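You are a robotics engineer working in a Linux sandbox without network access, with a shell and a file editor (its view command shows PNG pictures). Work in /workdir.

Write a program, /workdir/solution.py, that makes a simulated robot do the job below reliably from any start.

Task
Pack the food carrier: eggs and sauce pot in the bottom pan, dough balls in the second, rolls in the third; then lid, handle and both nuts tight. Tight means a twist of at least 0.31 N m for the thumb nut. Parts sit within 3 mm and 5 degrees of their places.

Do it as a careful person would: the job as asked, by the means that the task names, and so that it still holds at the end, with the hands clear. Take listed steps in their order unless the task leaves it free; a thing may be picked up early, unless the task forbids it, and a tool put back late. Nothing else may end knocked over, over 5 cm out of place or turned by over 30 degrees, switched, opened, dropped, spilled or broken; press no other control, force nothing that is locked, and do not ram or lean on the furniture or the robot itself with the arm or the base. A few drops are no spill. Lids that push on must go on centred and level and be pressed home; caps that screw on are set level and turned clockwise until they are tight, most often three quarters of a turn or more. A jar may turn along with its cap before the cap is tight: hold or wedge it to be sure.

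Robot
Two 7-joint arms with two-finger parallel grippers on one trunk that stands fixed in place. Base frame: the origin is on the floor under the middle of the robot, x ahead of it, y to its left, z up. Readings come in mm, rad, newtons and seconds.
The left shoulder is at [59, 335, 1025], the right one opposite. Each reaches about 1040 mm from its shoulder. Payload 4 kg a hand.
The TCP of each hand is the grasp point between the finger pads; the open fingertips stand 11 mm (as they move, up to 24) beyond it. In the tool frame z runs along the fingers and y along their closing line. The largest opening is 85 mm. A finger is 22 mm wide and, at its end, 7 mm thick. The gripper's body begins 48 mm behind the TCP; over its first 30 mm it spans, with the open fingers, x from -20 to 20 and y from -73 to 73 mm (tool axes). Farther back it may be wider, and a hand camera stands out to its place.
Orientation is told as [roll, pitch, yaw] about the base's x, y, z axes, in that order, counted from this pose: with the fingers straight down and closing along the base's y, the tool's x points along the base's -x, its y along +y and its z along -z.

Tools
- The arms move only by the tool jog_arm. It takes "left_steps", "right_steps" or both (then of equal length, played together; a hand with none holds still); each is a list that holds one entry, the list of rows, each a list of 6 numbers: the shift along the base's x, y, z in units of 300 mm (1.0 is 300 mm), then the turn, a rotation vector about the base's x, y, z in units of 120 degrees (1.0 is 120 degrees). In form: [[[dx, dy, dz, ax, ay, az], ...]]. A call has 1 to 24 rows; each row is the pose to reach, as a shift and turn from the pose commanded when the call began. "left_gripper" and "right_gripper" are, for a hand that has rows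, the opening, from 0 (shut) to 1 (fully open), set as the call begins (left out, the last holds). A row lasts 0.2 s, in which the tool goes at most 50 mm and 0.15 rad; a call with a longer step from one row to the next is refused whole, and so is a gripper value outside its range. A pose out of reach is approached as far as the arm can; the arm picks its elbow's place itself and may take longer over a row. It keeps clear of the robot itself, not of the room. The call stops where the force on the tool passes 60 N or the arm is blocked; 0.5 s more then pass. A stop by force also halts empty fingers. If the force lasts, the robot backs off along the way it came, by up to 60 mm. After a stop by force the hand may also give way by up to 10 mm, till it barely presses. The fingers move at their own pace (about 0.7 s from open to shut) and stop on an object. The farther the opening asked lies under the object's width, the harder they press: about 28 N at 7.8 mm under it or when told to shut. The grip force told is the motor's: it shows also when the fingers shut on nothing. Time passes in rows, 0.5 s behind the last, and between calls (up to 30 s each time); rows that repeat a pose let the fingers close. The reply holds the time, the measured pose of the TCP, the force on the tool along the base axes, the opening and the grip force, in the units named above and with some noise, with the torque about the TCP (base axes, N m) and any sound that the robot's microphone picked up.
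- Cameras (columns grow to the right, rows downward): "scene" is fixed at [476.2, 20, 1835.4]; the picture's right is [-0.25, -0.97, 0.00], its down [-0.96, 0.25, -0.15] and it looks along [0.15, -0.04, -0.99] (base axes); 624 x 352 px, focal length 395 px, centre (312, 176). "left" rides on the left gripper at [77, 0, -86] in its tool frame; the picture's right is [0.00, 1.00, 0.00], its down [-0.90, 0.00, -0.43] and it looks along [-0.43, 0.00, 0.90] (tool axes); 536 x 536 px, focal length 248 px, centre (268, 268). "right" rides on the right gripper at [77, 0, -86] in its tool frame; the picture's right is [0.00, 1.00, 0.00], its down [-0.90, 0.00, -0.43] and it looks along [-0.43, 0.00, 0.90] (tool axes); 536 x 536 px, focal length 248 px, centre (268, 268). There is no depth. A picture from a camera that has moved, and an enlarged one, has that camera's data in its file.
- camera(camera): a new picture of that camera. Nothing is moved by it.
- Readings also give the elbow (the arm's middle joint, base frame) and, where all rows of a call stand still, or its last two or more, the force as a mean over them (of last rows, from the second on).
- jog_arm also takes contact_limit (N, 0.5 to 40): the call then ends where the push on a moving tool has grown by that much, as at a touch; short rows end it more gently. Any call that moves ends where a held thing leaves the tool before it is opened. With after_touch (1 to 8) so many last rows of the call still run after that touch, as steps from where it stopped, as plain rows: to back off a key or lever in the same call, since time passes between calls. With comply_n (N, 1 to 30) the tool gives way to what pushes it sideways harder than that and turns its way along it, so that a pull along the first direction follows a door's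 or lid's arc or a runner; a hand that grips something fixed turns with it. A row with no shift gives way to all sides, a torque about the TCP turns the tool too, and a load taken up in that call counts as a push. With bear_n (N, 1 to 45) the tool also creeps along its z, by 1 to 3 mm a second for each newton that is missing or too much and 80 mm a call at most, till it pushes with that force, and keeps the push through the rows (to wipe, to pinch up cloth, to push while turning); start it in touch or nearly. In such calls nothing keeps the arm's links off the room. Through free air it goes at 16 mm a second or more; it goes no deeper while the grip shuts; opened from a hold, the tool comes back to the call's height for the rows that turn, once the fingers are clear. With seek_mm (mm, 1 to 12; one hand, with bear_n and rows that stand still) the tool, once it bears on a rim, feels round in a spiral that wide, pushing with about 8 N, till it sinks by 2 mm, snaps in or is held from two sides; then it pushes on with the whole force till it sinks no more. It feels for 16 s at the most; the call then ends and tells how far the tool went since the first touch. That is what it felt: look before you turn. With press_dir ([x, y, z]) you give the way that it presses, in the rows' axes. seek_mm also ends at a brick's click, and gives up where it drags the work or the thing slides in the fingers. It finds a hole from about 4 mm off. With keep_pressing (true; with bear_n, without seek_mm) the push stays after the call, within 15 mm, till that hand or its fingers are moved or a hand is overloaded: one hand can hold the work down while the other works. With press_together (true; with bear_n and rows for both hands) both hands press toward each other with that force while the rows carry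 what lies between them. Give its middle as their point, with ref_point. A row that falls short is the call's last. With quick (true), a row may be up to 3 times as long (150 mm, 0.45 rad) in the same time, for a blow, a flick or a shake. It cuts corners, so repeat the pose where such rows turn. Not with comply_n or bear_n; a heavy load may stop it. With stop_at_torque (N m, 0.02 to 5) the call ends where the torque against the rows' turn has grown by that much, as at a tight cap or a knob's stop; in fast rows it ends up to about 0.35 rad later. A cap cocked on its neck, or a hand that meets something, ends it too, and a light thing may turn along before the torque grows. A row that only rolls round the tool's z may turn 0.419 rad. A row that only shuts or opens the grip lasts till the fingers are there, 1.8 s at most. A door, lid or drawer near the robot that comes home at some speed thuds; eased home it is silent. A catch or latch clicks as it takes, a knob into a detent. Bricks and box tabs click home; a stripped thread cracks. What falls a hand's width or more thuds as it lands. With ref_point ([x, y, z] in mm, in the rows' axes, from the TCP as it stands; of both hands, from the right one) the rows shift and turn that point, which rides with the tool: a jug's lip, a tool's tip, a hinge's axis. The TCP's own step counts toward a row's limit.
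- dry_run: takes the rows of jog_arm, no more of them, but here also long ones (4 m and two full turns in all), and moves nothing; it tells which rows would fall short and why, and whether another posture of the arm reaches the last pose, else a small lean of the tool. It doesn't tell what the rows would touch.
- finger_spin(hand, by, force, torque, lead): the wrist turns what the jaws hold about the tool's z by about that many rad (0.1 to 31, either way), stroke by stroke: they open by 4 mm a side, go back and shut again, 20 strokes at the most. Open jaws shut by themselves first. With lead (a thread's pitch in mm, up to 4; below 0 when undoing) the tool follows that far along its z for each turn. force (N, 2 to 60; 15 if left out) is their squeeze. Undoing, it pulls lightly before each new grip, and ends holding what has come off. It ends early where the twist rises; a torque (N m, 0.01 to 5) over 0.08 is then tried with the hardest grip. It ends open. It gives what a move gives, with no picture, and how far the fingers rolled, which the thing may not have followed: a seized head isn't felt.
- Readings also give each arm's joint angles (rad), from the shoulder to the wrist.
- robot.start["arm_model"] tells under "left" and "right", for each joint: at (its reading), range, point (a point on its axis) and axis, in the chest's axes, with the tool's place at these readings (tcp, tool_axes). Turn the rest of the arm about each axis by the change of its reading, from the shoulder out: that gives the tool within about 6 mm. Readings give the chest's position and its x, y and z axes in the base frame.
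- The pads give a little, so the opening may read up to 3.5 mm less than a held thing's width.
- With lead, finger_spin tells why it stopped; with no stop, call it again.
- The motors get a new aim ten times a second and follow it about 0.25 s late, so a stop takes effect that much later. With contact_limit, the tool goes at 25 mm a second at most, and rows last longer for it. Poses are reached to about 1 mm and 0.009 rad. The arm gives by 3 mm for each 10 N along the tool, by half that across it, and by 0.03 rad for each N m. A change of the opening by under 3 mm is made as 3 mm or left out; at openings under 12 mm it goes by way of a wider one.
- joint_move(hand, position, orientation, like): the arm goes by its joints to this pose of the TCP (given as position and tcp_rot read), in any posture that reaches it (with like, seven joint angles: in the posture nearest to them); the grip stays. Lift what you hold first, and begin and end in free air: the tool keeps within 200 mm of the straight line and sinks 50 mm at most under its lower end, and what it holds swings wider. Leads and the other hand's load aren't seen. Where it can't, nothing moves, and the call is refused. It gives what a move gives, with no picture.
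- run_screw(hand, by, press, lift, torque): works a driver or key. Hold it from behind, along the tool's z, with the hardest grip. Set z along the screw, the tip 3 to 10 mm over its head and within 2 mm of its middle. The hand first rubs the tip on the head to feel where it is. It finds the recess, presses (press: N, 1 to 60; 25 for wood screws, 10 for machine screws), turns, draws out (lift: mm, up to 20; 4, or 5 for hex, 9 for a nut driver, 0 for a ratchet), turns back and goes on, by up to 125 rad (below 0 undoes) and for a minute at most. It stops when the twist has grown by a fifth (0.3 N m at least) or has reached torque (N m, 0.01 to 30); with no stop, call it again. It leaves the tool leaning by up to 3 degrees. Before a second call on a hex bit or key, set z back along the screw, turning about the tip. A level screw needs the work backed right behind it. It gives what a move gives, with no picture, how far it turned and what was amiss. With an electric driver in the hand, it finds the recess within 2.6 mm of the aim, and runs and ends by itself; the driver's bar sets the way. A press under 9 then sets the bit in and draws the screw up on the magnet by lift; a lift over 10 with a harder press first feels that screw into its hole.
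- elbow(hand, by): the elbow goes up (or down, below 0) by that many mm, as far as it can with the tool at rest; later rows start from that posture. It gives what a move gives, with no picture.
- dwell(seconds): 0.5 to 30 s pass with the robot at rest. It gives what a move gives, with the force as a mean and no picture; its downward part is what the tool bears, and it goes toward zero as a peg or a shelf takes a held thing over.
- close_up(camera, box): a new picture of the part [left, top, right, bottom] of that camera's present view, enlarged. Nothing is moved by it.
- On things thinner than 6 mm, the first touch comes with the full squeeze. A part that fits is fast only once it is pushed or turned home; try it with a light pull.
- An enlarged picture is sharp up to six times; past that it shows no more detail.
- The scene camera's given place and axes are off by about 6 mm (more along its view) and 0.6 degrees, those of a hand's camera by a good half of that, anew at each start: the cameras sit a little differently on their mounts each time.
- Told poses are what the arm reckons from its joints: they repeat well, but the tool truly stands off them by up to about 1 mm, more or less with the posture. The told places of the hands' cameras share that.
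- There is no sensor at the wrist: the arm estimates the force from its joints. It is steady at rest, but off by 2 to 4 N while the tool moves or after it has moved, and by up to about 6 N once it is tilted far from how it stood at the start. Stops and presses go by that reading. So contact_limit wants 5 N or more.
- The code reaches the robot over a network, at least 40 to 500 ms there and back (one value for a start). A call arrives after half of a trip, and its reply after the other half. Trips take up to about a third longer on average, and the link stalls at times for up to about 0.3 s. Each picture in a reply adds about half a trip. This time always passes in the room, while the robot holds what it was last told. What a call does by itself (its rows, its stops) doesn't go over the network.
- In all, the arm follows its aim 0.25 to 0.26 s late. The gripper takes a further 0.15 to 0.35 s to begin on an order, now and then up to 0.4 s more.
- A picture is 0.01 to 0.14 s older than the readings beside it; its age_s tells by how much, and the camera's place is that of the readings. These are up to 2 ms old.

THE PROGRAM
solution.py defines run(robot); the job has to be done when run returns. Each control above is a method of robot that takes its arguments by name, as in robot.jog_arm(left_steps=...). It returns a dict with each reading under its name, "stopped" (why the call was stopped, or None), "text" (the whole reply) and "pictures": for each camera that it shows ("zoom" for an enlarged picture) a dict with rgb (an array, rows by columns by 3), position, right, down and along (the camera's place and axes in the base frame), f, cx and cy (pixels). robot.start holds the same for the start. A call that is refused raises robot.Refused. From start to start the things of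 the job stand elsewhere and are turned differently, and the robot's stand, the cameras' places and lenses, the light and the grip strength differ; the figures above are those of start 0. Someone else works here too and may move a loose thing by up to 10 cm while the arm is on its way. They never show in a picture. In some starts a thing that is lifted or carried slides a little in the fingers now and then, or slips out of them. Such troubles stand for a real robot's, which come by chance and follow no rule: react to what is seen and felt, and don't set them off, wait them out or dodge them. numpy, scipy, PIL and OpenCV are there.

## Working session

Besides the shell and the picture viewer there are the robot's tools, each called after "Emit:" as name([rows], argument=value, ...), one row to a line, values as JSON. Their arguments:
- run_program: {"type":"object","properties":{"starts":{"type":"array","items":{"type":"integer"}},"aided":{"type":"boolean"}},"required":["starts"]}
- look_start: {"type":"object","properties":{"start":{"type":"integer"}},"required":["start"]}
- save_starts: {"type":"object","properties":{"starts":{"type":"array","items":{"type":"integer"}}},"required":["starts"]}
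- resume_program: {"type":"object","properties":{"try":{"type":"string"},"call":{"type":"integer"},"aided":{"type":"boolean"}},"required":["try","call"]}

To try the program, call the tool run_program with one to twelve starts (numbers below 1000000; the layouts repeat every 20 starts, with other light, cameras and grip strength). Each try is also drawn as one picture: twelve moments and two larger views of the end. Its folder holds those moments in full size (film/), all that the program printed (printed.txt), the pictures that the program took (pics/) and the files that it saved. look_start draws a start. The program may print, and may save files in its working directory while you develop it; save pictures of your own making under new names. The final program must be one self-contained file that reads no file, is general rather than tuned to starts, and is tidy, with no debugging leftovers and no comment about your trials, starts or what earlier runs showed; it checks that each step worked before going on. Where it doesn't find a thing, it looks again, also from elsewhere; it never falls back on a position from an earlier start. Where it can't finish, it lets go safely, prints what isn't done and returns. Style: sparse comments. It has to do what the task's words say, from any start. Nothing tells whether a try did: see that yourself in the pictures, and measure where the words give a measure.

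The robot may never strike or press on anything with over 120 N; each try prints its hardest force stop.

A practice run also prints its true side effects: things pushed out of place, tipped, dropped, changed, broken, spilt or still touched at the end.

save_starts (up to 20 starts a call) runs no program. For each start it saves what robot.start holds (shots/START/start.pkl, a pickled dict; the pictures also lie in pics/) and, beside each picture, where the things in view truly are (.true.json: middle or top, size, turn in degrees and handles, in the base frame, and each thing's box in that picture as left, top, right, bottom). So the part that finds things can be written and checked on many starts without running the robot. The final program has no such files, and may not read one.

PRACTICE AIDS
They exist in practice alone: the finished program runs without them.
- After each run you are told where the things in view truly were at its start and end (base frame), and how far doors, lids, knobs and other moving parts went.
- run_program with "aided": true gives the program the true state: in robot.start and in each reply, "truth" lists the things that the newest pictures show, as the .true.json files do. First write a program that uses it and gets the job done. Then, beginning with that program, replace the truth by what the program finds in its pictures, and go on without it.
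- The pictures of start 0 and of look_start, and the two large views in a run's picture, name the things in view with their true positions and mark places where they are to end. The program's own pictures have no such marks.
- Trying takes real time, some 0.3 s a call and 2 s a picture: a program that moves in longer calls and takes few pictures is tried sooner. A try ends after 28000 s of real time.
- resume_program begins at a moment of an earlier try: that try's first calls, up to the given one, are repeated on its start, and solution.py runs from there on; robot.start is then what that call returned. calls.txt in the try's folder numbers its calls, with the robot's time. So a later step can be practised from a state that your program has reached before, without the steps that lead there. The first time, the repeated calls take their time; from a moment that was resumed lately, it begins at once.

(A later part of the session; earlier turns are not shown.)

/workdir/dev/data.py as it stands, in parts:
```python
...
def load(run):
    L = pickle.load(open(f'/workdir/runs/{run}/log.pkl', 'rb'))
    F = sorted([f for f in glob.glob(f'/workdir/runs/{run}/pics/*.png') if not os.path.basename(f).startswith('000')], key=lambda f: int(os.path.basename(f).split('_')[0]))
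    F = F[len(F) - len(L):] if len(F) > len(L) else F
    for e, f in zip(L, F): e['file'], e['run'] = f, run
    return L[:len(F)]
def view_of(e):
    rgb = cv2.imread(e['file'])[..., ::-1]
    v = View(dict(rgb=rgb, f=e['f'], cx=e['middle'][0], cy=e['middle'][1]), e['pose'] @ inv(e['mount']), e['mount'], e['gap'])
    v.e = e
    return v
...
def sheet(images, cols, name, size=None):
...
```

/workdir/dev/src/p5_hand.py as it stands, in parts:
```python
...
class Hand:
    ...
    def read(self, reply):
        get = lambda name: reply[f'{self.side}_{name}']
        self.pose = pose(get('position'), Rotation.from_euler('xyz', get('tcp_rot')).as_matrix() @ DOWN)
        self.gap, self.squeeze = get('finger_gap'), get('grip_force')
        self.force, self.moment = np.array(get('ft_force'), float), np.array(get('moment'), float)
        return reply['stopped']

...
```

```bash
cd /workdir/dev/src; cat p5_hand.py d_log.py; cat ../data.py
```

```text
# ---------------------------------------------------------------- the hands

WRIST = 309.5
SPAN = 724.0
ARM_POSTURE = [-0.2, 0.8, -0.6, 1.3, 0.5, 1.2, -0.4]
LOOKING_DOWN = 25.5


class Hand:
    def __init__(self, robot, side):
        self.robot, self.side = robot, side
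        start = robot.start
        self.shoulder = np.add(start['chest position'], start['arm_model'][side]['point'][1])
        self.station = pose((540, 0.8 * self.shoulder[1], 1010), aim(180, LOOKING_DOWN))
        self.mount = camera_mount(start['pictures'][side])
        self.load, self.grip, self.asked = None, None, 85.0
        self.offsets = []
        self.read(start)
        self.tool_pose(start['pictures'][side])

    def read(self, reply):
        get = lambda name: reply[f'{self.side}_{name}']
        self.pose = pose(get('position'), Rotation.from_euler('xyz', get('tcp_rot')).as_matrix() @ DOWN)
        self.gap, self.squeeze = get('finger_gap'), get('grip_force')
        self.force, self.moment = np.array(get('ft_force'), float), np.array(get('moment'), float)
        return reply['stopped']

    @property
    def place(self):
        return self.pose[:3, 3]

    @property
    def held(self):
        """The pose of the load."""
        return self.pose @ inv(self.grip)

    def tool_pose(self, picture):
        """The tool's pose at a picture, less the steady offset of the camera's told place."""
        T = pose(picture['position'], np.array([picture[k] for k in ('right', 'down', 'along')]).T) @ inv(CAMERA)
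        self.offsets.append(T[:3, 3] - self.place)
        return shifted(T, -np.median(self.offsets, 0))

    def look(self, at=None, zoom=1):
        if at is None:
            picture = self.robot.camera(camera=self.side)['pictures'][self.side]
        else:
            local = carried(inv(self.pose @ self.mount), [at])[0]
            half = MIDDLE / zoom
            u, v = np.clip(MIDDLE + FOCAL * local[:2] / local[2], half, 2 * MIDDLE - half)
            box = [float(x) for x in (u - half, v - half, u + half, v + half)]
            picture = self.robot.close_up(camera=self.side, box=box)['pictures']['zoom']
        return View(picture, self.tool_pose(picture), self.mount, self.gap)

    def reaches(self, T, spare=0.0):
        wrist = T[..., :3, 3] - WRIST * T[..., :3, 2]
        return (norm(wrist - self.shoulder, axis=-1) < SPAN - spare) & (T[..., 1, 1] < 0.1)

    def bearing(self, place):
        """The heading from a place to this arm's shoulder."""
        return heading(self.shoulder - place) % 360

    def points(self, gap=None):
        """Points on the hand and what it holds, in the tool frame."""
        points = hand_points(self.gap if gap is None else gap)
        return np.vstack([points, carried(inv(self.grip), self.load.hull())]) if self.load else points

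    def unfold(self):
        """Turns the hand round, so that its camera faces the work."""
        T = pose(self.station[:3, 3], aim(180, 5))
        self.read(self.robot.joint_move(hand=self.side, position=T[:3, 3].tolist(), like=ARM_POSTURE,
                                        orientation=Rotation.from_matrix(T[:3, :3] @ DOWN).as_euler('xyz').tolist()))

    def jog(self, rows, gap=None, **options):
        scale = np.repeat([300, np.radians(120)], 3)
        options[f'{self.side}_steps'] = [(np.array(rows) / scale).tolist()]
        if gap is not None:
            self.asked = gap
            options[f'{self.side}_gripper'] = float(np.clip(gap / 85, 0, 1))
        return self.read(self.robot.jog_arm(**options))

    def set_gap(self, gap):
        self.jog([np.zeros(6)], gap)

    def holds(self):
        if self.asked > 20:
            return self.gap > self.asked + 0.7 or self.squeeze > 1.2
        return self.gap > 2

    def follow(self, path, gap=None, step=45.0, rest=0, **options):
        """Moves through the poses. Returns False where a touch ended the move."""
        for _ in range(12):
            todo = divided([self.pose] + list(path), step)
            rows = [difference(self.pose, T) for T in (todo + todo[-1:] * rest)[:24]]
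            stop = self.jog(rows, gap, **options)
            gap = None
            if self.load and not self.holds():
                raise Trouble(f'the {self.load.kind} slipped out')
            if stop and 'held thing' not in stop:
                return False
            if not stop and len(todo) <= 24:
                return True
            nearest = np.argmin([norm(difference(self.pose, T) * [1, 1, 1, 100, 100, 100]) for T in todo])
            path = todo[min(nearest + 1, len(todo) - 1):]
        return False

    def move(self, *path, **options):
        if not self.follow(path, **options):
            raise Trouble(f'the {self.side} hand met something')

    def settle(self, T, within=0.3):
        for _ in range(3):
            self.move(T, rest=1)
            d = difference(self.pose, T)
            if norm(d[:3]) < within and norm(d[3:]) < within / 80:
                break

    def lower(self, by, limit=6.0, step=5.0):
        """Goes straight down. Returns False where it touched something first."""
        return self.follow([shifted(self.pose, -by * UP)], step=step, contact_limit=limit)

    def rise(self, by, step=20.0):
        self.move(shifted(self.pose, by * UP), step=step)

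    def swing(self, axis, angle, sink=0.0):
        """Turns the hand about an upright axis."""
        count = int(np.ceil(abs(angle) / 7.6))
        start = shifted(self.pose, -axis)
        self.jog([difference(start, upright(-sink * k * UP, angle * k) @ start)
                  for k in np.arange(1, count + 1) / count] + [difference(start, upright(-sink * UP, angle) @ start)])




# ---------------------------------------------------------------- development log
import pickle, sys, time, traceback
np.set_printoptions(suppress=True, linewidth=220, precision=1)
LOG, TRACE = [], open('trace.txt', 'w')
STATE = dict(calls=0, truth=None, reply=None, job=None)


def trace(*a):
    print(*a, file=TRACE, flush=True)


def callers():
    f, out = sys._getframe(2), []
    while f and f.f_code.co_name not in ('run', 'work', '_run'):
        if f.f_code.co_name not in ('attempt', '<listcomp>', 'jog', 'follow', 'move', 'call', '_look'):
            out.append(f.f_code.co_name)
        f = f.f_back
    return '/'.join(out[::-1])


class Spy:
    def __init__(self, robot):
        self._r, self.start, self.Refused = robot, robot.start, robot.Refused
        self.seen = {}

    def __getattr__(self, name):
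        def call(**kw):
            r = getattr(self._r, name)(**kw)
            STATE['calls'] += 1
            STATE['reply'] = r
            side = kw.get('hand') or kw.get('camera') or ('left' if 'left_steps' in kw else 'right')
            extra = [l for l in r['text'].split('\n') if any(w in l for w in ('reach', 'sound', 'heard', 'thud', 'click', 'crack'))]
            if name in ('camera', 'close_up'):
                T = r.get('truth')
                STATE['truth'] = (T if isinstance(T, list) else T['things']) if T is not None else None
                trace(STATE['calls'], r.get('time_s'), name, side, callers())
            else:
                trace(STATE['calls'], r['time_s'], name[:3], side[0], callers(), len(kw.get(side + '_steps', [[]])[0]), 'p', r[side + '_position'],
                      np.degrees(r[side + '_tcp_rot']), 'F', r[side + '_ft_force'], 'M', r[side + '_moment'], 'gap', r[side + '_finger_gap'], r[side + '_grip_force'],
                      'q', np.round(r[side + '_joint angles'], 1).tolist(), 'STOP ' + r['stopped'][:90] if r['stopped'] else '', extra or '')
            return r
        return call


_plain_look = Hand.look


def _look(self, at=None, zoom=1):
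    view = _plain_look(self, at, zoom)
    view.truth, view.n = STATE['truth'], STATE['calls']
    job = STATE['job']
    LOG.append(dict(n=STATE['calls'], tag=callers(), side=self.side, zoom=at is not None, pose=view.pose, mount=self.mount, f=view.f, middle=view.middle,
                    gap=self.gap, truth=view.truth, load=self.load and self.load.kind, grip=self.grip, tool=self.pose, level=job.level,
                    things=[(t.kind, t.pose.copy(), t.packed, t.lost) for t in job.things]))
    if len(LOG) % 20 == 0:
        pickle.dump(LOG, open('log.pkl', 'wb'))
    return view


Hand.look = _look
_plain_init = Job.__init__


def _init(self, robot):
    STATE['job'] = self
    _plain_init(self, robot)


Job.__init__ = _init
_run = run


def run(robot):
    try:
        _run(Spy(robot))
    except Exception:
        print(traceback.format_exc()[-900:])
    print('calls', STATE['calls'], 'time', STATE['reply'].get('time_s'), 'cpu', round(time.process_time()))
    pickle.dump(LOG, open('log.pkl', 'wb'))
import pickle, glob, os, json, sys, time, numpy as np, cv2
for _p in ('p1_geometry', 'p2_parts', 'p3_camera', 'p4_vision', 'p5_hand', 'p6_job'):
    _f = f'/workdir/dev/src/{_p}.py'
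    if os.path.exists(_f): exec(compile(open(_f).read(), _f, 'exec'))
np.set_printoptions(suppress=True, linewidth=220, precision=2)
NAMES = {'stacking pan': 'pan', 'boiled egg': 'egg', 'sauce pot': 'pot', 'dough ball': 'ball', 'knotted roll': 'roll',
         'carrier lid': 'lid', 'carrier handle': 'handle', 'thumb nut': 'nut', 'bottom pan': 'carrier'}
HALF = {'pan': 29, 'egg': 20.5, 'pot': 19.3, 'ball': 17, 'roll': 20, 'lid': 14, 'handle': 34.7, 'nut': 8, 'carrier': 110.8}
def load(run):
    L = pickle.load(open(f'/workdir/runs/{run}/log.pkl', 'rb'))
    F = sorted([f for f in glob.glob(f'/workdir/runs/{run}/pics/*.png') if not os.path.basename(f).startswith('000')], key=lambda f: int(os.path.basename(f).split('_')[0]))
    F = F[len(F) - len(L):] if len(F) > len(L) else F
    for e, f in zip(L, F): e['file'], e['run'] = f, run
    return L[:len(F)]
def view_of(e):
    rgb = cv2.imread(e['file'])[..., ::-1]
    v = View(dict(rgb=rgb, f=e['f'], cx=e['middle'][0], cy=e['middle'][1]), e['pose'] @ inv(e['mount']), e['mount'], e['gap'])
    v.e = e
    return v
def truths(e):
    out = []
    for t in e['truth'] or []:
        if t['name'] in NAMES:
            k = NAMES[t['name']]; th = Thing(k, upright(np.array(t['centre'], float) - HALF[k] * UP, t['yaw'])); th.tilt = t['tilt']
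            if not any(o.kind == k and norm(o.place - th.place) < 2 for o in out): out.append(th)
    return out
def known(e):
    out = []
    for k, T, packed, lost in e['things']:
        t = Thing(k, T); t.packed, t.lost = packed, lost; out.append(t)
    return out
def sheet(images, cols, name, size=None):
    ims = [np.clip(i, 0, 255).astype(np.uint8) for i in images]
    ims = [cv2.cvtColor(i, cv2.COLOR_GRAY2RGB) if i.ndim == 2 else i for i in ims]
    if size: ims = [cv2.resize(i, (size, int(size * i.shape[0] / i.shape[1])), interpolation=cv2.INTER_AREA if size < i.shape[1] else cv2.INTER_CUBIC) for i in ims]
    h, w = max(i.shape[0] for i in ims), max(i.shape[1] for i in ims)
    out = np.zeros((h * ((len(ims) + cols - 1) // cols), w * cols, 3), np.uint8)
    for k, i in enumerate(ims): out[k // cols * h:k // cols * h + i.shape[0], k % cols * w:k % cols * w + i.shape[1]] = i
    cv2.imwrite('/workdir/tmp/' + name, out[..., ::-1])
```

```bash
cd /workdir/dev/src; cat p6_job.py
```

```text
# ---------------------------------------------------------------- grips

KIT = {'carrier': 1, 'pan': 2, 'lid': 1, 'handle': 1, 'nut': 2, 'egg': 2, 'pot': 1, 'ball': 3, 'roll': 2}
MENU = [('pot', 'egg', 'egg'), ('ball', 'ball', 'ball'), ('roll', 'roll')]

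# Openings to reach round a thing, to hold it and to let it go.
GAPS = {'egg': (62, 36, 47), 'pot': (62, 36, 47), 'ball': (64, 36, 46), 'roll': (85, 59.5, 72),
        'pan': (24, 0, 24), 'lid': (45, 0, 45), 'handle': (30, 0, 30), 'nut': (44, 0, 38)}
# Turns that leave a thing the same to the fingers.
SYMMETRY = {'egg': 180, 'pot': 15, 'ball': 15, 'roll': 180, 'pan': 180, 'lid': 15, 'handle': 180, 'nut': 30}
# The hand's heading to the food's length, width, height of the pinch, its place on the pads, drop.
PINCH = {'egg': (0, 42, 21, (3, 6), 4), 'pot': (0, 42, 29, (3, 7), 1),
         'ball': (0, 40, 19, (3, 6), 8), 'roll': (90, 62, 17, (1, 6), 10)}
STROKE = 75.0


def food_grip(kind, pitch):
    """A grip is the tool's pose in the frame of the thing."""
    yaw, width, height, (aside, deep), _ = PINCH[kind]
    axes = aim(yaw, pitch)
    return pose(height * UP + axes @ [aside, 0, deep - fingertip(width)], axes)


def pan_grip(angle, yaw, pitch):
    return pose(69 * way(angle) + 4 * way(yaw) + (PAN_HEIGHT + 4) * UP, aim(yaw, pitch))


def lid_grip(yaw, pitch):
    return pose(22 * UP, aim(yaw, pitch)) @ pose(-15 * UP)


def handle_grip(yaw, pitch, roll):
    return pose(63 * UP, aim(yaw, pitch, roll)) @ pose(-12 * UP)


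def nut_grip(yaw):
    return pose(7.5 * UP - 3 * way(yaw), aim(yaw, 30)) @ pose(-fingertip(29) * UP)


def rim_height(tier):
    return BOTTOM_RIM + tier * (PAN_HEIGHT - NEST)


def floor_height(tier):
    return rim_height(tier) - PAN_HEIGHT + 4 if tier else FLOOR


LID_SEAT = rim_height(2) - LID_LIP
HANDLE_SEAT = LID_SEAT + LID_TOP
NUT_SEAT = HANDLE_SEAT + BAR_TOP


# ---------------------------------------------------------------- the job

class Job:
    def __init__(self, robot):
        self.hands = [Hand(robot, side) for side in ('left', 'right')]
        self.things = []
        self.level = None
        self.todo = ['eggs and sauce pot', 'second pan', 'dough balls', 'third pan', 'rolls', 'lid', 'handle', 'nuts']

    # ------------------------------------------------------------ what is where

    def all(self, kind, packed=None):
        return [t for t in self.things if t.kind == kind and packed in (None, t.packed)]

    @property
    def carrier(self):
        return self.all('carrier')[0]

    @property
    def tier(self):
        return len(self.all('pan', packed=True))

    def on_carrier(self, x=0.0, y=0.0, z=0.0, yaw=0.0):
        return self.carrier.pose @ upright((x, y, z), yaw)

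    def carrier_is_at(self, T):
        """Takes a new pose of the carrier, and with it of all that is packed."""
        change = T @ inv(self.carrier.pose)
        for thing in self.things:
            if thing.packed:
                thing.pose = change @ thing.pose

    def note(self, view):
        """Brings the loose things up to date with a picture."""
        loose = [t for t in self.things if not t.packed]
        found = find_things(view, self.level, [t for t in self.things if t.packed])
        for thing in loose:
            same = [f for f in found if f.kind == thing.kind and norm((f.place - thing.place)[:2]) < 20]
            if same:
                thing.pose, thing.lost = same[0].pose, False
                found.remove(same[0])
            elif in_plain_view(view, thing, self.things):
                thing.lost = True
        for new in found:
            lost = [t for t in loose if t.kind == new.kind and t.lost]
            if lost:
                thing = min(lost, key=lambda t: norm(t.place - new.place))
                thing.pose, thing.lost = new.pose, False
            elif len(self.all(new.kind)) < KIT[new.kind]:
                new.packed = new.kind == 'carrier'
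                self.things.append(new)

    def missing(self):
        return [kind for kind in KIT if sum(not t.lost for t in self.all(kind)) < KIT[kind]]

    def survey(self):
        """Looks over the table until every part is found."""
        for hand in self.hands:
            self.travel(hand, hand.station, 85)
        views = [hand.look() for hand in self.hands]
        if self.level is None:
            self.level = find_level(views)
        for view in views:
            self.note(view)
        for x, y in ((40, -150), (90, 60), (-90, 0), (20, 130)):
            for hand in self.hands:
                if self.missing():
                    self.travel(hand, shifted(hand.station, (x, y * np.sign(hand.shoulder[1]), 0)))
                    self.note(hand.look())
                    self.travel(hand, hand.station)

    def nearest_hand(self, place):
        return min(self.hands, key=lambda hand: norm(hand.shoulder - place))

    # ------------------------------------------------------------ getting about

    def room(self, hand, poses, gap=None, but=None):
        """How far the hand and its load stay from everything else at these poses."""
        others = [t for t in self.things if t is not hand.load and t is not but]
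        return clearance(carried(np.asarray(poses), hand.points(gap)), others)

    def travel(self, hand, goal, gap=None):
        """Goes up, across and down by the shortest clear way."""
        widest = max(hand.gap, gap or 0)
        front = np.zeros(3)
        if self.all('carrier'):
            front = self.carrier.pose[:3, 1] * -150 * np.sign(self.carrier.pose[0, 1])
        routes = []
        for z in np.arange(min(hand.place[2], goal[2, 3]), 1110, 25):
            a, b = (at_height(T, max(z, T[2, 3])) for T in (hand.pose, goal))
            for via in ([], [shifted(a, front)], [shifted(b, front)], [shifted(a, front), shifted(b, front)]):
                route = [hand.pose, a, *via, b, goal]
                routes.append((sum(norm(p[:3, 3] - q[:3, 3]) for p, q in zip(route, route[1:])), route))
        best, chosen = 1.0, None
        for _, route in sorted(routes, key=lambda r: r[0]):
            poses = np.array(route[1:2] + divided(route[1:-1], 12))
            if hand.reaches(poses, -6).all():
                room = self.room(hand, poses, widest).min()
                if room > best:
                    best, chosen = room, route
                if room > 12:
                    break
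        if chosen is None:
            raise Trouble(f'no clear way for the {hand.side} hand')
        hand.move(*chosen[1:], gap=gap, step=30 if hand.load else 45, rest=1)

    def view_from_above(self, hand, place, height, back=30):
        """Brings the camera about that high over a place."""
        options = []
        for up, more, turn in product((0, 30, 60, 100, 150), range(0, 200, 20), (0, -20, 20)):
            yaw = np.clip(hand.bearing(place), 130, 230) + turn
            camera = place + (height + up) * UP + (back + more) * way(yaw)
            axes = aim(yaw, LOOKING_DOWN)
            options.append((up + more + abs(turn), pose(camera - axes @ CAMERA[:3, 3], axes)))
        for _, T in sorted(options, key=lambda o: o[0]):
            if hand.reaches(T, 3) and self.room(hand, [T])[0] > 13:
                return self.travel(hand, T)
        raise Trouble('no place to look from')

    def make_way(self, hand):
        for other in self.hands:
            if other is not hand and norm(other.place - other.station[:3, 3]) > 10:
                self.travel(other, other.station)

    # ------------------------------------------------------------ picking up

    def choose_grip(self, hand, thing, plans):
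        """The first plan (goal, grip) that also suits the thing where it lies."""
        gap = GAPS[thing.kind][0]
        options = []
        for rank, (goal, grip) in enumerate(plans):
            poses = np.array([thing.pose @ upright((0, 0, 0), turn) @ grip
                              for turn in range(0, 360, SYMMETRY[thing.kind])])
            poses = poses[hand.reaches(poses) & hand.reaches(shifted(poses, 60 * UP))]
            if len(poses):
                off = abs(wrap(heading(poses[:, :3, 1].T) - 90 - hand.bearing(thing.place)))
                room = self.room(hand, poses, gap, but=thing)
                options += zip(np.minimum(room, 7) - 0.01 * off - 0.15 * rank, room, poses, repeat(goal), repeat(grip))
        options = [o for o in options if o[1] > 0]
        if not options:
            raise Trouble(f'no way to take the {thing.kind}')
        return max(options, key=lambda o: o[0])[2:]

    def pick(self, hand, thing, plans):
        """Takes the thing, looking at it again on the way down. Returns the goal that goes with the grip."""
        wide, shut, _ = GAPS[thing.kind]
        for _ in range(6):
            if thing.lost:
                self.view_from_above(hand, thing.place, 330)
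                self.note(hand.look())
            if thing.lost:
                raise Trouble(f'the {thing.kind} is gone')
            T = self.choose_grip(hand, thing, plans)[0]
            lowest = carried(T, hand_points(wide))[:, 2].min()
            self.travel(hand, shifted(T, max(self.level + 85 - lowest, 45) * UP), wide)
            was = thing.place
            self.note(hand.look())
            if thing.lost or norm(thing.place - was) > 12:
                continue
            T, goal, grip = self.choose_grip(hand, thing, plans)
            self.travel(hand, shifted(T, (thing.place[2] + thing.height + 8 - lowest) * UP))
            again = refit(thing, hand.look())
            if again is None:
                thing.lost = True
                continue
            T = again @ inv(thing.pose) @ T
            thing.pose = again
            hand.move(at_height(T, hand.place[2]))
            if hand.lower(hand.place[2] - T[2, 3], limit=5):
                hand.set_gap(shut)
                if hand.holds():
                    hand.load, hand.grip = thing, grip
                    hand.rise(30, step=10)
                    return goal
                hand.set_gap(wide)
            hand.rise(60)
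        raise Trouble(f'could not take the {thing.kind}')

    def let_go(self, hand, packed=True):
        thing, hand.load = hand.load, None
        thing.pose, thing.packed = hand.held, packed
        hand.set_gap(GAPS[thing.kind][2])
        return thing

    def next_loose(self, kind):
        if not any(not t.lost for t in self.all(kind, packed=False)):
            self.survey()
        loose = [t for t in self.all(kind, packed=False) if not t.lost]
        if not loose:
            raise Trouble(f'no {kind} to be seen')
        return min(loose, key=lambda t: norm(t.place - self.carrier.place))

    # ------------------------------------------------------------ food

    def look_into_pan(self, hand):
        """Finds the carrier again, and the food in its top pan."""
        floor = floor_height(self.tier)
        self.view_from_above(hand, self.on_carrier(z=floor)[:3, 3], 230)
        view = hand.look()
        self.carrier_is_at(find_carrier(view, self.carrier, self.tier))
        view = hand.look(self.on_carrier(z=floor + 30)[:3, 3], 2)
        found = find_packed_food(view, self.on_carrier(z=floor), MENU[self.tier])
        for kind in set(MENU[self.tier]):
            here = [f for f in found if f.kind == kind]
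            for thing in sorted(self.all(kind), key=lambda t: (not t.packed, not t.lost)):
                if here:
                    thing.pose, thing.packed, thing.lost = here.pop().pose, True, False
                elif thing.packed:
                    thing.packed, thing.lost = False, True

    def food_plans(self, hand, food, pitches=(18, 22, 26, 30)):
        """Places in the top pan with room for the food and the fingers, the best first."""
        kind, tier = food.kind, self.tier
        turn, *_, drop = PINCH[kind]
        count = sum(len(self.all(k, packed=True)) for k in set(MENU[tier]))
        middle = self.on_carrier(z=floor_height(tier))[:3, 3]
        rim = self.carrier.place[2] + rim_height(tier)
        bearing = hand.bearing(middle)
        wish = way(bearing + (0, -107, 93)[count] * np.sign(bearing - 180))
        enough = 3 if count < len(MENU[tier]) - 1 else 20
        spots = np.array([(x, y, 0) for x, y in product(range(-45, 46, 3), repeat=2) if np.hypot(x, y) < 47])
        packed = [t for t in self.things if t.packed and t.place[2] + t.height > middle[2] + 10]
        points = hand_points(GAPS[kind][2])
        points = points[points[:, 2] > -180]

        def inside(points):
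            gaps = 68 - norm((points - middle)[..., :2], axis=-1)
            return np.minimum(np.where(points[..., 2] < rim, gaps, 99).min(1), clearance(points, packed))

        plans = []
        for yaw in bearing + np.arange(-50, 51, 10):
            goals = shifted(np.tile(upright(middle + drop * UP, yaw - turn), (len(spots), 1, 1)), spots)
            for_food = inside(carried(goals, np.vstack([ring(1, 20, 24), 20 * UP]) * [*FOOD[kind][:2], 1] - drop * UP))
            for pitch in pitches:
                grip = food_grip(kind, pitch)
                ok = (for_food > -2) & hand.reaches(shifted(goals @ grip, (rim + 8 - goals[0, 2, 3]) * UP))
                if ok.any():
                    room = np.minimum(inside(carried(goals[ok] @ grip, points)), for_food[ok] + 1)
                    score = np.minimum(room, enough) + 0.1 * spots[ok] @ wish - 0.01 * pitch - 99 * (room < -1)
                    plans.append((score.max(), goals[ok][score.argmax()], grip))
        plans = sorted([p for p in plans if p[0] > -50], key=lambda p: -p[0])
        if not plans:
            raise Trouble(f'no room for the {kind}')
        return [p[1:] for p in plans if p[0] > plans[0][0] - 2.5][:10]

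    def pack(self, kind, count):
        if len(self.all(kind, packed=True)) >= count:
            return
        food = self.next_loose(kind)
        hand = self.nearest_hand(food.place)
        self.make_way(hand)
        goal = inv(self.carrier.pose) @ self.pick(hand, food, self.food_plans(hand, food))
        above = at_height(goal, rim_height(self.tier) + 14)
        self.travel(hand, self.carrier.pose @ above @ hand.grip)
        self.carrier_is_at(find_carrier(hand.look(), self.carrier, self.tier))
        hand.settle(self.carrier.pose @ above @ hand.grip, 0.6)
        hand.lower(above[2, 3] - goal[2, 3], limit=5)
        if hand.held[2, 3] > self.carrier.place[2] + goal[2, 3] + 8:
            raise Trouble(f'the {kind} did not go into the pan')
        self.let_go(hand)
        hand.rise(above[2, 3] - goal[2, 3], step=10)
        self.look_into_pan(hand)
        if len(self.all(kind, packed=True)) < count:
            raise Trouble(f'the {kind} is not in the pan')

    # ------------------------------------------------------------ pans, lid and handle

    def measure_carrier(self, hand):
        self.make_way(hand)
        self.view_from_above(hand, self.on_carrier(z=ROD_TIP)[:3, 3], 140, back=20)
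        self.carrier_is_at(find_carrier(hand.look(), self.carrier, self.tier))
        views = [hand.look(self.on_carrier(x, 0, ROD_TIP)[:3, 3], 4) for x in (-ROD, ROD)]
        self.carrier_is_at(find_rods(views, self.carrier))

    def usable(self, hand, goal, grips, kind, hover):
        """The plans whose grips the arm reaches from the hover down to the goal."""
        grips = [g for g in grips if hand.reaches(goal @ g) and hand.reaches(shifted(goal @ g, hover * UP))]
        points = hand_points(GAPS[kind][2])
        return [(goal, g) for g in grips if clearance(carried(goal @ g, points), [self.carrier]) > 5]

    def line_up(self, hand, target):
        """Brings the load to a pose, measuring how it sits in the fingers."""
        for _ in range(4):
            hand.settle(target @ hand.grip)
            seen = fit_held(hand, self.carrier)
            hand.grip = inv(seen) @ hand.pose
            d = difference(seen, target)
            if norm(d[:3]) < 0.5 and norm(d[3:]) < 0.006:
                break

    def thread_on(self, hand, seat, hole_top):
        """Slides the load down both rods to its seat."""
        hover = ROD_TIP - hole_top + 12
        self.travel(hand, self.on_carrier(z=hover + 8) @ hand.grip)
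        for x, y in ((0, 0), (0, 1.3), (0, -1.3), (1.3, 0), (-1.3, 0)):
            self.line_up(hand, self.on_carrier(x, y, hover))
            if hand.lower(20, limit=5, step=2):
                seen = fit_held(hand, self.carrier)
                if norm(difference(seen, hand.held)[3:]) < 0.03:
                    break
            hand.move(self.on_carrier(x, y, hover + 4) @ hand.grip, step=5)
        else:
            raise Trouble(f'the {hand.load.kind} does not go on the rods')
        hand.lower(hand.held[2, 3] - self.on_carrier(z=seat - 4)[2, 3], limit=8, step=6)

    def check_seat(self, hand, thing, seat):
        self.view_from_above(hand, self.on_carrier(z=seat + thing.height)[:3, 3], 170)
        view = hand.look()
        self.carrier_is_at(find_carrier(view, self.carrier, self.tier))
        off = seat_error(view, thing, self.on_carrier(z=seat))
        if off > 2.5:
            raise Trouble(f'the {thing.kind} sits {off:.0f} mm off its place')
        thing.pose = self.on_carrier(z=seat)

    def stack_pan(self, tier):
        pan = self.next_loose('pan')
        hand = self.nearest_hand(pan.place)
        self.measure_carrier(hand)
        seat = rim_height(tier) - PAN_HEIGHT
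        bearing = hand.bearing(self.carrier.place) - self.carrier.yaw
        grips = [pan_grip(bearing + side * off, bearing + side * (off - 90), pitch)
                 for pitch, off, side in product((26, 32), (47, 57, 37, 27, 67), (1, -1))]
        self.pick(hand, pan, self.usable(hand, self.on_carrier(z=seat), grips, 'pan', ROD_TIP - EAR_TOP + 20 - seat))
        self.thread_on(hand, seat, EAR_TOP)
        self.let_go(hand)
        hand.rise(35, step=10)
        self.check_seat(hand, pan, seat)

    def put_lid(self):
        lid = self.next_loose('lid')
        hand = self.nearest_hand(lid.place)
        self.measure_carrier(hand)
        bearing = hand.bearing(self.carrier.place) - self.carrier.yaw
        grips = [lid_grip(bearing + turn, pitch) for pitch, turn in product((28, 33), (0, -15, 15))]
        self.pick(hand, lid, self.usable(hand, self.on_carrier(z=LID_SEAT), grips, 'lid', 30))
        self.travel(hand, self.on_carrier(z=LID_SEAT + 25) @ hand.grip)
        self.line_up(hand, self.on_carrier(z=LID_SEAT + 11))
        hand.lower(16, limit=10, step=2)
        self.let_go(hand)
        hand.rise(35, step=10)
        self.check_seat(hand, lid, LID_SEAT)

    def put_handle(self):
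        handle = self.next_loose('handle')
        hand = self.nearest_hand(handle.place)
        self.measure_carrier(hand)
        grips = [handle_grip(yaw, pitch, roll) for pitch, roll, yaw in product((6, 12), (-25, 25), (0, 180))]
        hover = ROD_TIP - BAR_TOP + 20 - HANDLE_SEAT
        self.pick(hand, handle, self.usable(hand, self.on_carrier(z=HANDLE_SEAT), grips, 'handle', hover))
        self.thread_on(hand, HANDLE_SEAT, BAR_TOP - 2)
        self.let_go(hand)
        hand.rise(35, step=10)
        self.check_seat(hand, handle, HANDLE_SEAT)

    # ------------------------------------------------------------ nuts

    def rod_of(self, hand):
        return ROD * np.sign(self.carrier.pose[1, 0] * hand.shoulder[1])

    def nut_of(self, hand):
        rod = self.on_carrier(self.rod_of(hand))[:3, 3]
        return next((t for t in self.all('nut', packed=True) if norm((t.place - rod)[:2]) < 30), None)

    def start_nut(self, hand):
        """Fetches a nut and sets it on this hand's rod."""
        self.measure_carrier(hand)
        x = self.rod_of(hand)
        tip = self.on_carrier(x, 0, ROD_TIP)[:3, 3]
        nut = min([self.next_loose('nut')] + [t for t in self.all('nut', packed=False) if not t.lost],
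                  key=lambda t: norm(t.place - hand.shoulder))
        yaw = hand.bearing(tip) + STROKE / 2
        self.pick(hand, nut, [(upright(tip, yaw), nut_grip(0))])
        self.travel(hand, upright(tip + 20 * UP, yaw) @ hand.grip)
        for _ in range(3):
            self.line_up(hand, upright(tip + 5 * UP, yaw))
            hand.lower(5 + NUT_HEIGHT + 3, limit=5, step=2)
            if hand.held[2, 3] < tip[2] - 10:
                nut.pose, nut.packed = hand.held, True
                hand.load = None
                return
        raise Trouble('the nut does not go on its rod')

    def nut_hold(self, hand, nut, lead):
        """The grip on two flats of the nut whose heading is nearest to lead past the shoulder's."""
        yaw = hand.bearing(nut.place) + lead
        return upright(nut.place, yaw + wrap(nut.yaw - yaw, 30)) @ nut_grip(0)

    def take_nut(self, hand, lead):
        nut = self.nut_of(hand)
        hand.set_gap(GAPS['nut'][2])
        T = self.nut_hold(hand, nut, lead)
        turn = wrap(heading(T[:3, 1]) - heading(hand.pose[:3, 1]))
        start = shifted(hand.pose, -nut.place)
        hand.move(*[upright(nut.place, turn * k / 10) @ start for k in range(1, 10) if abs(turn) > 8], T, rest=1)
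        hand.set_gap(0)
        if not 25 < hand.gap < 33:
            raise Trouble('the fingers missed the nut')

    def stroke(self, hand):
        """Turns the nut on by one stroke. Returns whether it stayed put."""
        nut = self.nut_of(hand)
        self.take_nut(hand, STROKE / 2)
        lowest = self.on_carrier(z=NUT_SEAT)[2, 3]
        sink = np.clip(nut.place[2] - lowest, 0, PITCH * STROKE / 360)
        hand.swing(nut.place, -STROKE, sink)
        seen = fit_nut(hand.look(nut.place + NUT_HEIGHT * UP, 3), nut)
        stuck = abs(wrap(heading(seen[:3, 0]) - nut.yaw, 30)) < 4
        nut.pose = at_height(seen, nut.place[2] - sink * (not stuck))
        return stuck

    def leave_nut(self, hand):
        hand.set_gap(GAPS['nut'][2])
        hand.rise(60, step=15)

    def run_nut_down(self, hand):
        if self.nut_of(hand) is None:
            self.start_nut(hand)
        nut = self.nut_of(hand)
        while nut.place[2] > self.on_carrier(z=NUT_SEAT + 0.4)[2, 3]:
            if self.stroke(hand):
                break
        self.leave_nut(hand)

    def tighten(self):
        """Each hand in turn holds the carrier by its nut while the other tightens."""
        apart = [-STROKE / 2, STROKE / 2]
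        for hand, lead in zip(self.hands, apart):
            nut = self.nut_of(hand)
            self.travel(hand, shifted(self.nut_hold(hand, nut, lead), 45 * UP), GAPS['nut'][2])
            nut.pose = at_height(fit_nut(hand.look(nut.place + NUT_HEIGHT * UP, 3), nut), nut.place[2])
            T = self.nut_hold(hand, nut, lead)
            hand.move(at_height(T, hand.place[2]))
            if not hand.lower(hand.place[2] - T[2, 3]):
                raise Trouble('the fingers landed on the nut')
            hand.set_gap(0)
        stuck = 0
        for turn in range(30):
            hand, lead = self.hands[turn % 2], apart[turn % 2]
            stuck = stuck + 1 if self.stroke(hand) else 0
            if stuck == 4:
                break
            if lead > 0:
                self.take_nut(hand, lead)
        else:
            raise Trouble('the nuts do not come tight')
        for hand in self.hands:
            self.leave_nut(hand)

    # ------------------------------------------------------------ the whole

    def put_down(self, hand):
        """Sets the load back where it was taken."""
        thing = hand.load
        self.travel(hand, shifted(thing.pose @ hand.grip, 40 * UP))
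        hand.lower(42)
        self.let_go(hand, packed=False)
        hand.rise(60)

    def recover(self):
        for hand in self.hands:
            hand.jog([np.zeros(6)])
            if hand.load and hand.holds():
                self.put_down(hand)
            elif hand.load:
                hand.load.lost, hand.load = True, None
            elif hand.asked < 20:
                hand.set_gap(hand.gap + 10)
        self.survey()

    def attempt(self, step, *args):
        for tries_left in range(3, -1, -1):
            try:
                return step(*args)
            except Trouble as trouble:
                print(f'{self.todo[0]}: {trouble}')
                self.recover()
                if not tries_left:
                    raise

    def work(self):
        for hand in self.hands:
            hand.unfold()
        self.survey()
        for tier, foods in enumerate(MENU):
            if tier:
                self.attempt(self.stack_pan, tier)
                self.todo.pop(0)
            for i, kind in enumerate(foods):
                self.attempt(self.pack, kind, foods[:i + 1].count(kind))
            self.todo.pop(0)
        for step in (self.put_lid, self.put_handle):
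            self.attempt(step)
            self.todo.pop(0)
        for hand in self.hands:
            self.attempt(self.run_nut_down, hand)
        self.attempt(self.tighten)
        self.todo.pop(0)
        for hand in self.hands:
            self.travel(hand, hand.station)


def run(robot):
    job = Job(robot)
    try:
        job.work()
    except Trouble as trouble:
        print(f'Stopped: {trouble}')
    print('Not done: ' + ', '.join(job.todo) if job.todo else 'The carrier is packed.')
```

```bash
cd /workdir; cat > tmp/a.py <<'E'
exec(open('/workdir/dev/data.py').read())
L=load('018_start2')
for i,e in enumerate(L):
    print(i,e['n'],e['tag'],e['side'][0],'Z' if e['zoom'] else '',e['load'] or '', end=' | ')
E
python3 tmp/a.py
```

```text
0 5 survey l   | 1 6 survey r   | 2 8 pack/pick r   | 3 10 pack/pick r   | 4 16 pack r  pot | 5 22 pack/look_into_pan r   | 6 23 pack/look_into_pan r Z  | 7 25 pack/pick r   | 8 27 pack/pick r   | 9 33 pack r  egg | 10 40 pack/look_into_pan r   | 11 41 pack/look_into_pan r Z  | 12 43 pack/pick r   | 13 45 pack/pick r   | 14 51 pack r  egg | 15 57 pack/look_into_pan r   | 16 58 pack/look_into_pan r Z  | 17 61 stack_pan/measure_carrier l   | 18 62 stack_pan/measure_carrier l Z  | 19 63 stack_pan/measure_carrier l Z  | 20 65 stack_pan/pick l   | 21 67 stack_pan/pick l   | 22 76 stack_pan/thread_on/line_up/fit_held l Z pan | 23 77 stack_pan/thread_on/line_up/fit_held l  pan | 24 81 stack_pan/thread_on/line_up/fit_held l Z pan | 25 82 stack_pan/thread_on/line_up/fit_held l  pan | 26 86 stack_pan/thread_on/line_up/fit_held l Z pan | 27 87 stack_pan/thread_on/line_up/fit_held l  pan | 28 91 stack_pan/thread_on/line_up/fit_held l Z pan | 29 92 stack_pan/thread_on/line_up/fit_held l  pan | 30 94 stack_pan/thread_on/fit_held l Z pan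 | 31 95 stack_pan/thread_on/fit_held l  pan | 32 100 stack_pan/check_seat l   | 33 103 pack/pick r   | 34 105 pack/pick r   | 35 111 pack r  ball | 36 119 pack/look_into_pan r   | 37 120 pack/look_into_pan r Z  | 38 122 pack/pick r   | 39 124 pack/pick r   | 40 130 pack r  ball | 41 136 pack/look_into_pan r   | 42 137 pack/look_into_pan r Z  | 43 139 pack/pick r   | 44 141 pack/pick r   | 45 147 pack r  ball | 46 154 pack/look_into_pan r   | 47 155 pack/look_into_pan r Z  | 48 158 stack_pan/measure_carrier l   | 49 159 stack_pan/measure_carrier l Z  | 50 160 stack_pan/measure_carrier l Z  | 51 162 stack_pan/pick l   | 52 164 stack_pan/pick l   | 53 173 stack_pan/thread_on/line_up/fit_held l Z pan | 54 174 stack_pan/thread_on/line_up/fit_held l  pan | 55 178 stack_pan/thread_on/line_up/fit_held l Z pan | 56 179 stack_pan/thread_on/line_up/fit_held l  pan | 57 183 stack_pan/thread_on/line_up/fit_held l Z pan | 58 184 stack_pan/thread_on/line_up/fit_held l  pan | 59 188 stack_pan/thread_on/line_up/fit_held l Z pan | 60 189 stack_pan/thread_on/line_up/fit_held l  pan | 61 191 stack_pan/thread_on/fit_held l Z pan | 62 192 stack_pan/thread_on/fit_held l  pan | 63 197 stack_pan/check_seat l   | 64 200 pack/pick r   | 65 202 pack/pick r   | 66 208 pack r  roll | 67 214 pack/look_into_pan r   | 68 215 pack/look_into_pan r Z  | 69 217 pack/pick r   | 70 219 pack/pick r   | 71 225 pack r  roll | 72 233 pack/look_into_pan r   | 73 234 pack/look_into_pan r Z  | 74 236 put_lid/measure_carrier r   | 75 237 put_lid/measure_carrier r Z  | 76 238 put_lid/measure_carrier r Z  | 77 240 put_lid/pick r   | 78 242 put_lid/pick r   | 79 251 put_lid/line_up/fit_held r  lid | 80 255 put_lid/line_up/fit_held r  lid | 81 260 put_lid/check_seat r   | 82 263 put_handle/measure_carrier l   | 83 264 put_handle/measure_carrier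 l Z  | 84 265 put_handle/measure_carrier l Z  | 85 267 put_handle/pick l   | 86 269 put_handle/pick l   | 87 274 put_handle/pick l   | 88 276 put_handle/pick l   | 89 285 put_handle/thread_on/line_up/fit_held l Z handle | 90 286 put_handle/thread_on/line_up/fit_held l  handle | 91 290 put_handle/thread_on/line_up/fit_held l Z handle | 92 291 put_handle/thread_on/line_up/fit_held l  handle | 93 295 put_handle/thread_on/line_up/fit_held l Z handle | 94 296 put_handle/thread_on/line_up/fit_held l  handle | 95 300 put_handle/thread_on/line_up/fit_held l Z handle | 96 301 put_handle/thread_on/line_up/fit_held l  handle | 97 303 put_handle/thread_on/fit_held l Z handle | 98 304 put_handle/thread_on/fit_held l  handle | 99 309 put_handle/check_seat l   | 100 311 run_nut_down/start_nut/measure_carrier l   | 101 312 run_nut_down/start_nut/measure_carrier l Z  | 102 313 run_nut_down/start_nut/measure_carrier l Z  | 103 315 run_nut_down/start_nut/pick l   | 104 317 run_nut_down/start_nut/pick l   | 105 326 run_nut_down/start_nut/line_up/fit_held l Z nut | 106 330 run_nut_down/start_nut/line_up/fit_held l Z nut | 107 334 run_nut_down/start_nut/line_up/fit_held l Z nut | 108 338 run_nut_down/start_nut/line_up/fit_held l Z nut | 109 344 run_nut_down/stroke l Z  | 110 349 run_nut_down/stroke l Z  | 111 354 run_nut_down/stroke l Z  | 112 359 run_nut_down/stroke l Z  | 113 364 run_nut_down/stroke l Z  | 114 369 run_nut_down/stroke l Z  | 115 374 run_nut_down/stroke l Z  | 116 379 run_nut_down/stroke l Z  | 117 384 run_nut_down/stroke l Z  | 118 389 run_nut_down/stroke l Z  | 119 394 run_nut_down/stroke l Z  | 120 399 run_nut_down/stroke l Z  | 121 404 run_nut_down/stroke l Z  | 122 409 run_nut_down/stroke l Z  | 123 414 run_nut_down/stroke l Z  | 124 419 run_nut_down/stroke l Z  | 125 424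 run_nut_down/stroke l Z  | 126 429 run_nut_down/stroke l Z  | 127 434 run_nut_down/start_nut/measure_carrier r   | 128 435 run_nut_down/start_nut/measure_carrier r Z  | 129 436 run_nut_down/start_nut/measure_carrier r Z  | 130 438 run_nut_down/start_nut/pick r   | 131 440 run_nut_down/start_nut/pick r   | 132 449 run_nut_down/start_nut/line_up/fit_held r Z nut | 133 453 run_nut_down/start_nut/line_up/fit_held r Z nut | 134 457 run_nut_down/start_nut/line_up/fit_held r Z nut | 135 461 run_nut_down/start_nut/line_up/fit_held r Z nut | 136 467 run_nut_down/stroke r Z  | 137 472 run_nut_down/stroke r Z  | 138 477 run_nut_down/stroke r Z  | 139 482 run_nut_down/stroke r Z  | 140 487 run_nut_down/stroke r Z  | 141 492 run_nut_down/stroke r Z  | 142 497 run_nut_down/stroke r Z  | 143 502 run_nut_down/stroke r Z  | 144 507 run_nut_down/stroke r Z  | 145 512 run_nut_down/stroke r Z  | 146 517 run_nut_down/stroke r Z  | 147 522 run_nut_down/stroke r Z  | 148 527 run_nut_down/stroke r Z  | 149 532 run_nut_down/stroke r Z  | 150 537 run_nut_down/stroke r Z  | 151 542 run_nut_down/stroke r Z  | 152 547 run_nut_down/stroke r Z  | 153 552 run_nut_down/stroke r Z  | 154 556 tighten l Z  | 155 561 tighten r Z  | 156 569 tighten/stroke l Z  | 157 574 tighten/stroke r Z  | 158 582 tighten/stroke l Z  | 159 587 tighten/stroke r Z  | 160 595 tighten/stroke l Z  | 161 600 tighten/stroke r Z  | 162 608 tighten/stroke l Z  | 163 613 tighten/stroke r Z  | 164 621 tighten/stroke l Z  | 165 626 tighten/stroke r Z  | 
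```

```bash
cd /workdir; cat > tmp/a.py <<'E'
exec(open('/workdir/dev/data.py').read())
L=load('018_start2')
sheet([view_of(L[i]).rgb for i in (0,1,2,3,4,5)],3,'a.png')
sheet([view_of(L[i]).rgb for i in (17,18,20,21,22,23)],3,'b.png')
E
python3 tmp/a.py
```

```text
(no output)
```

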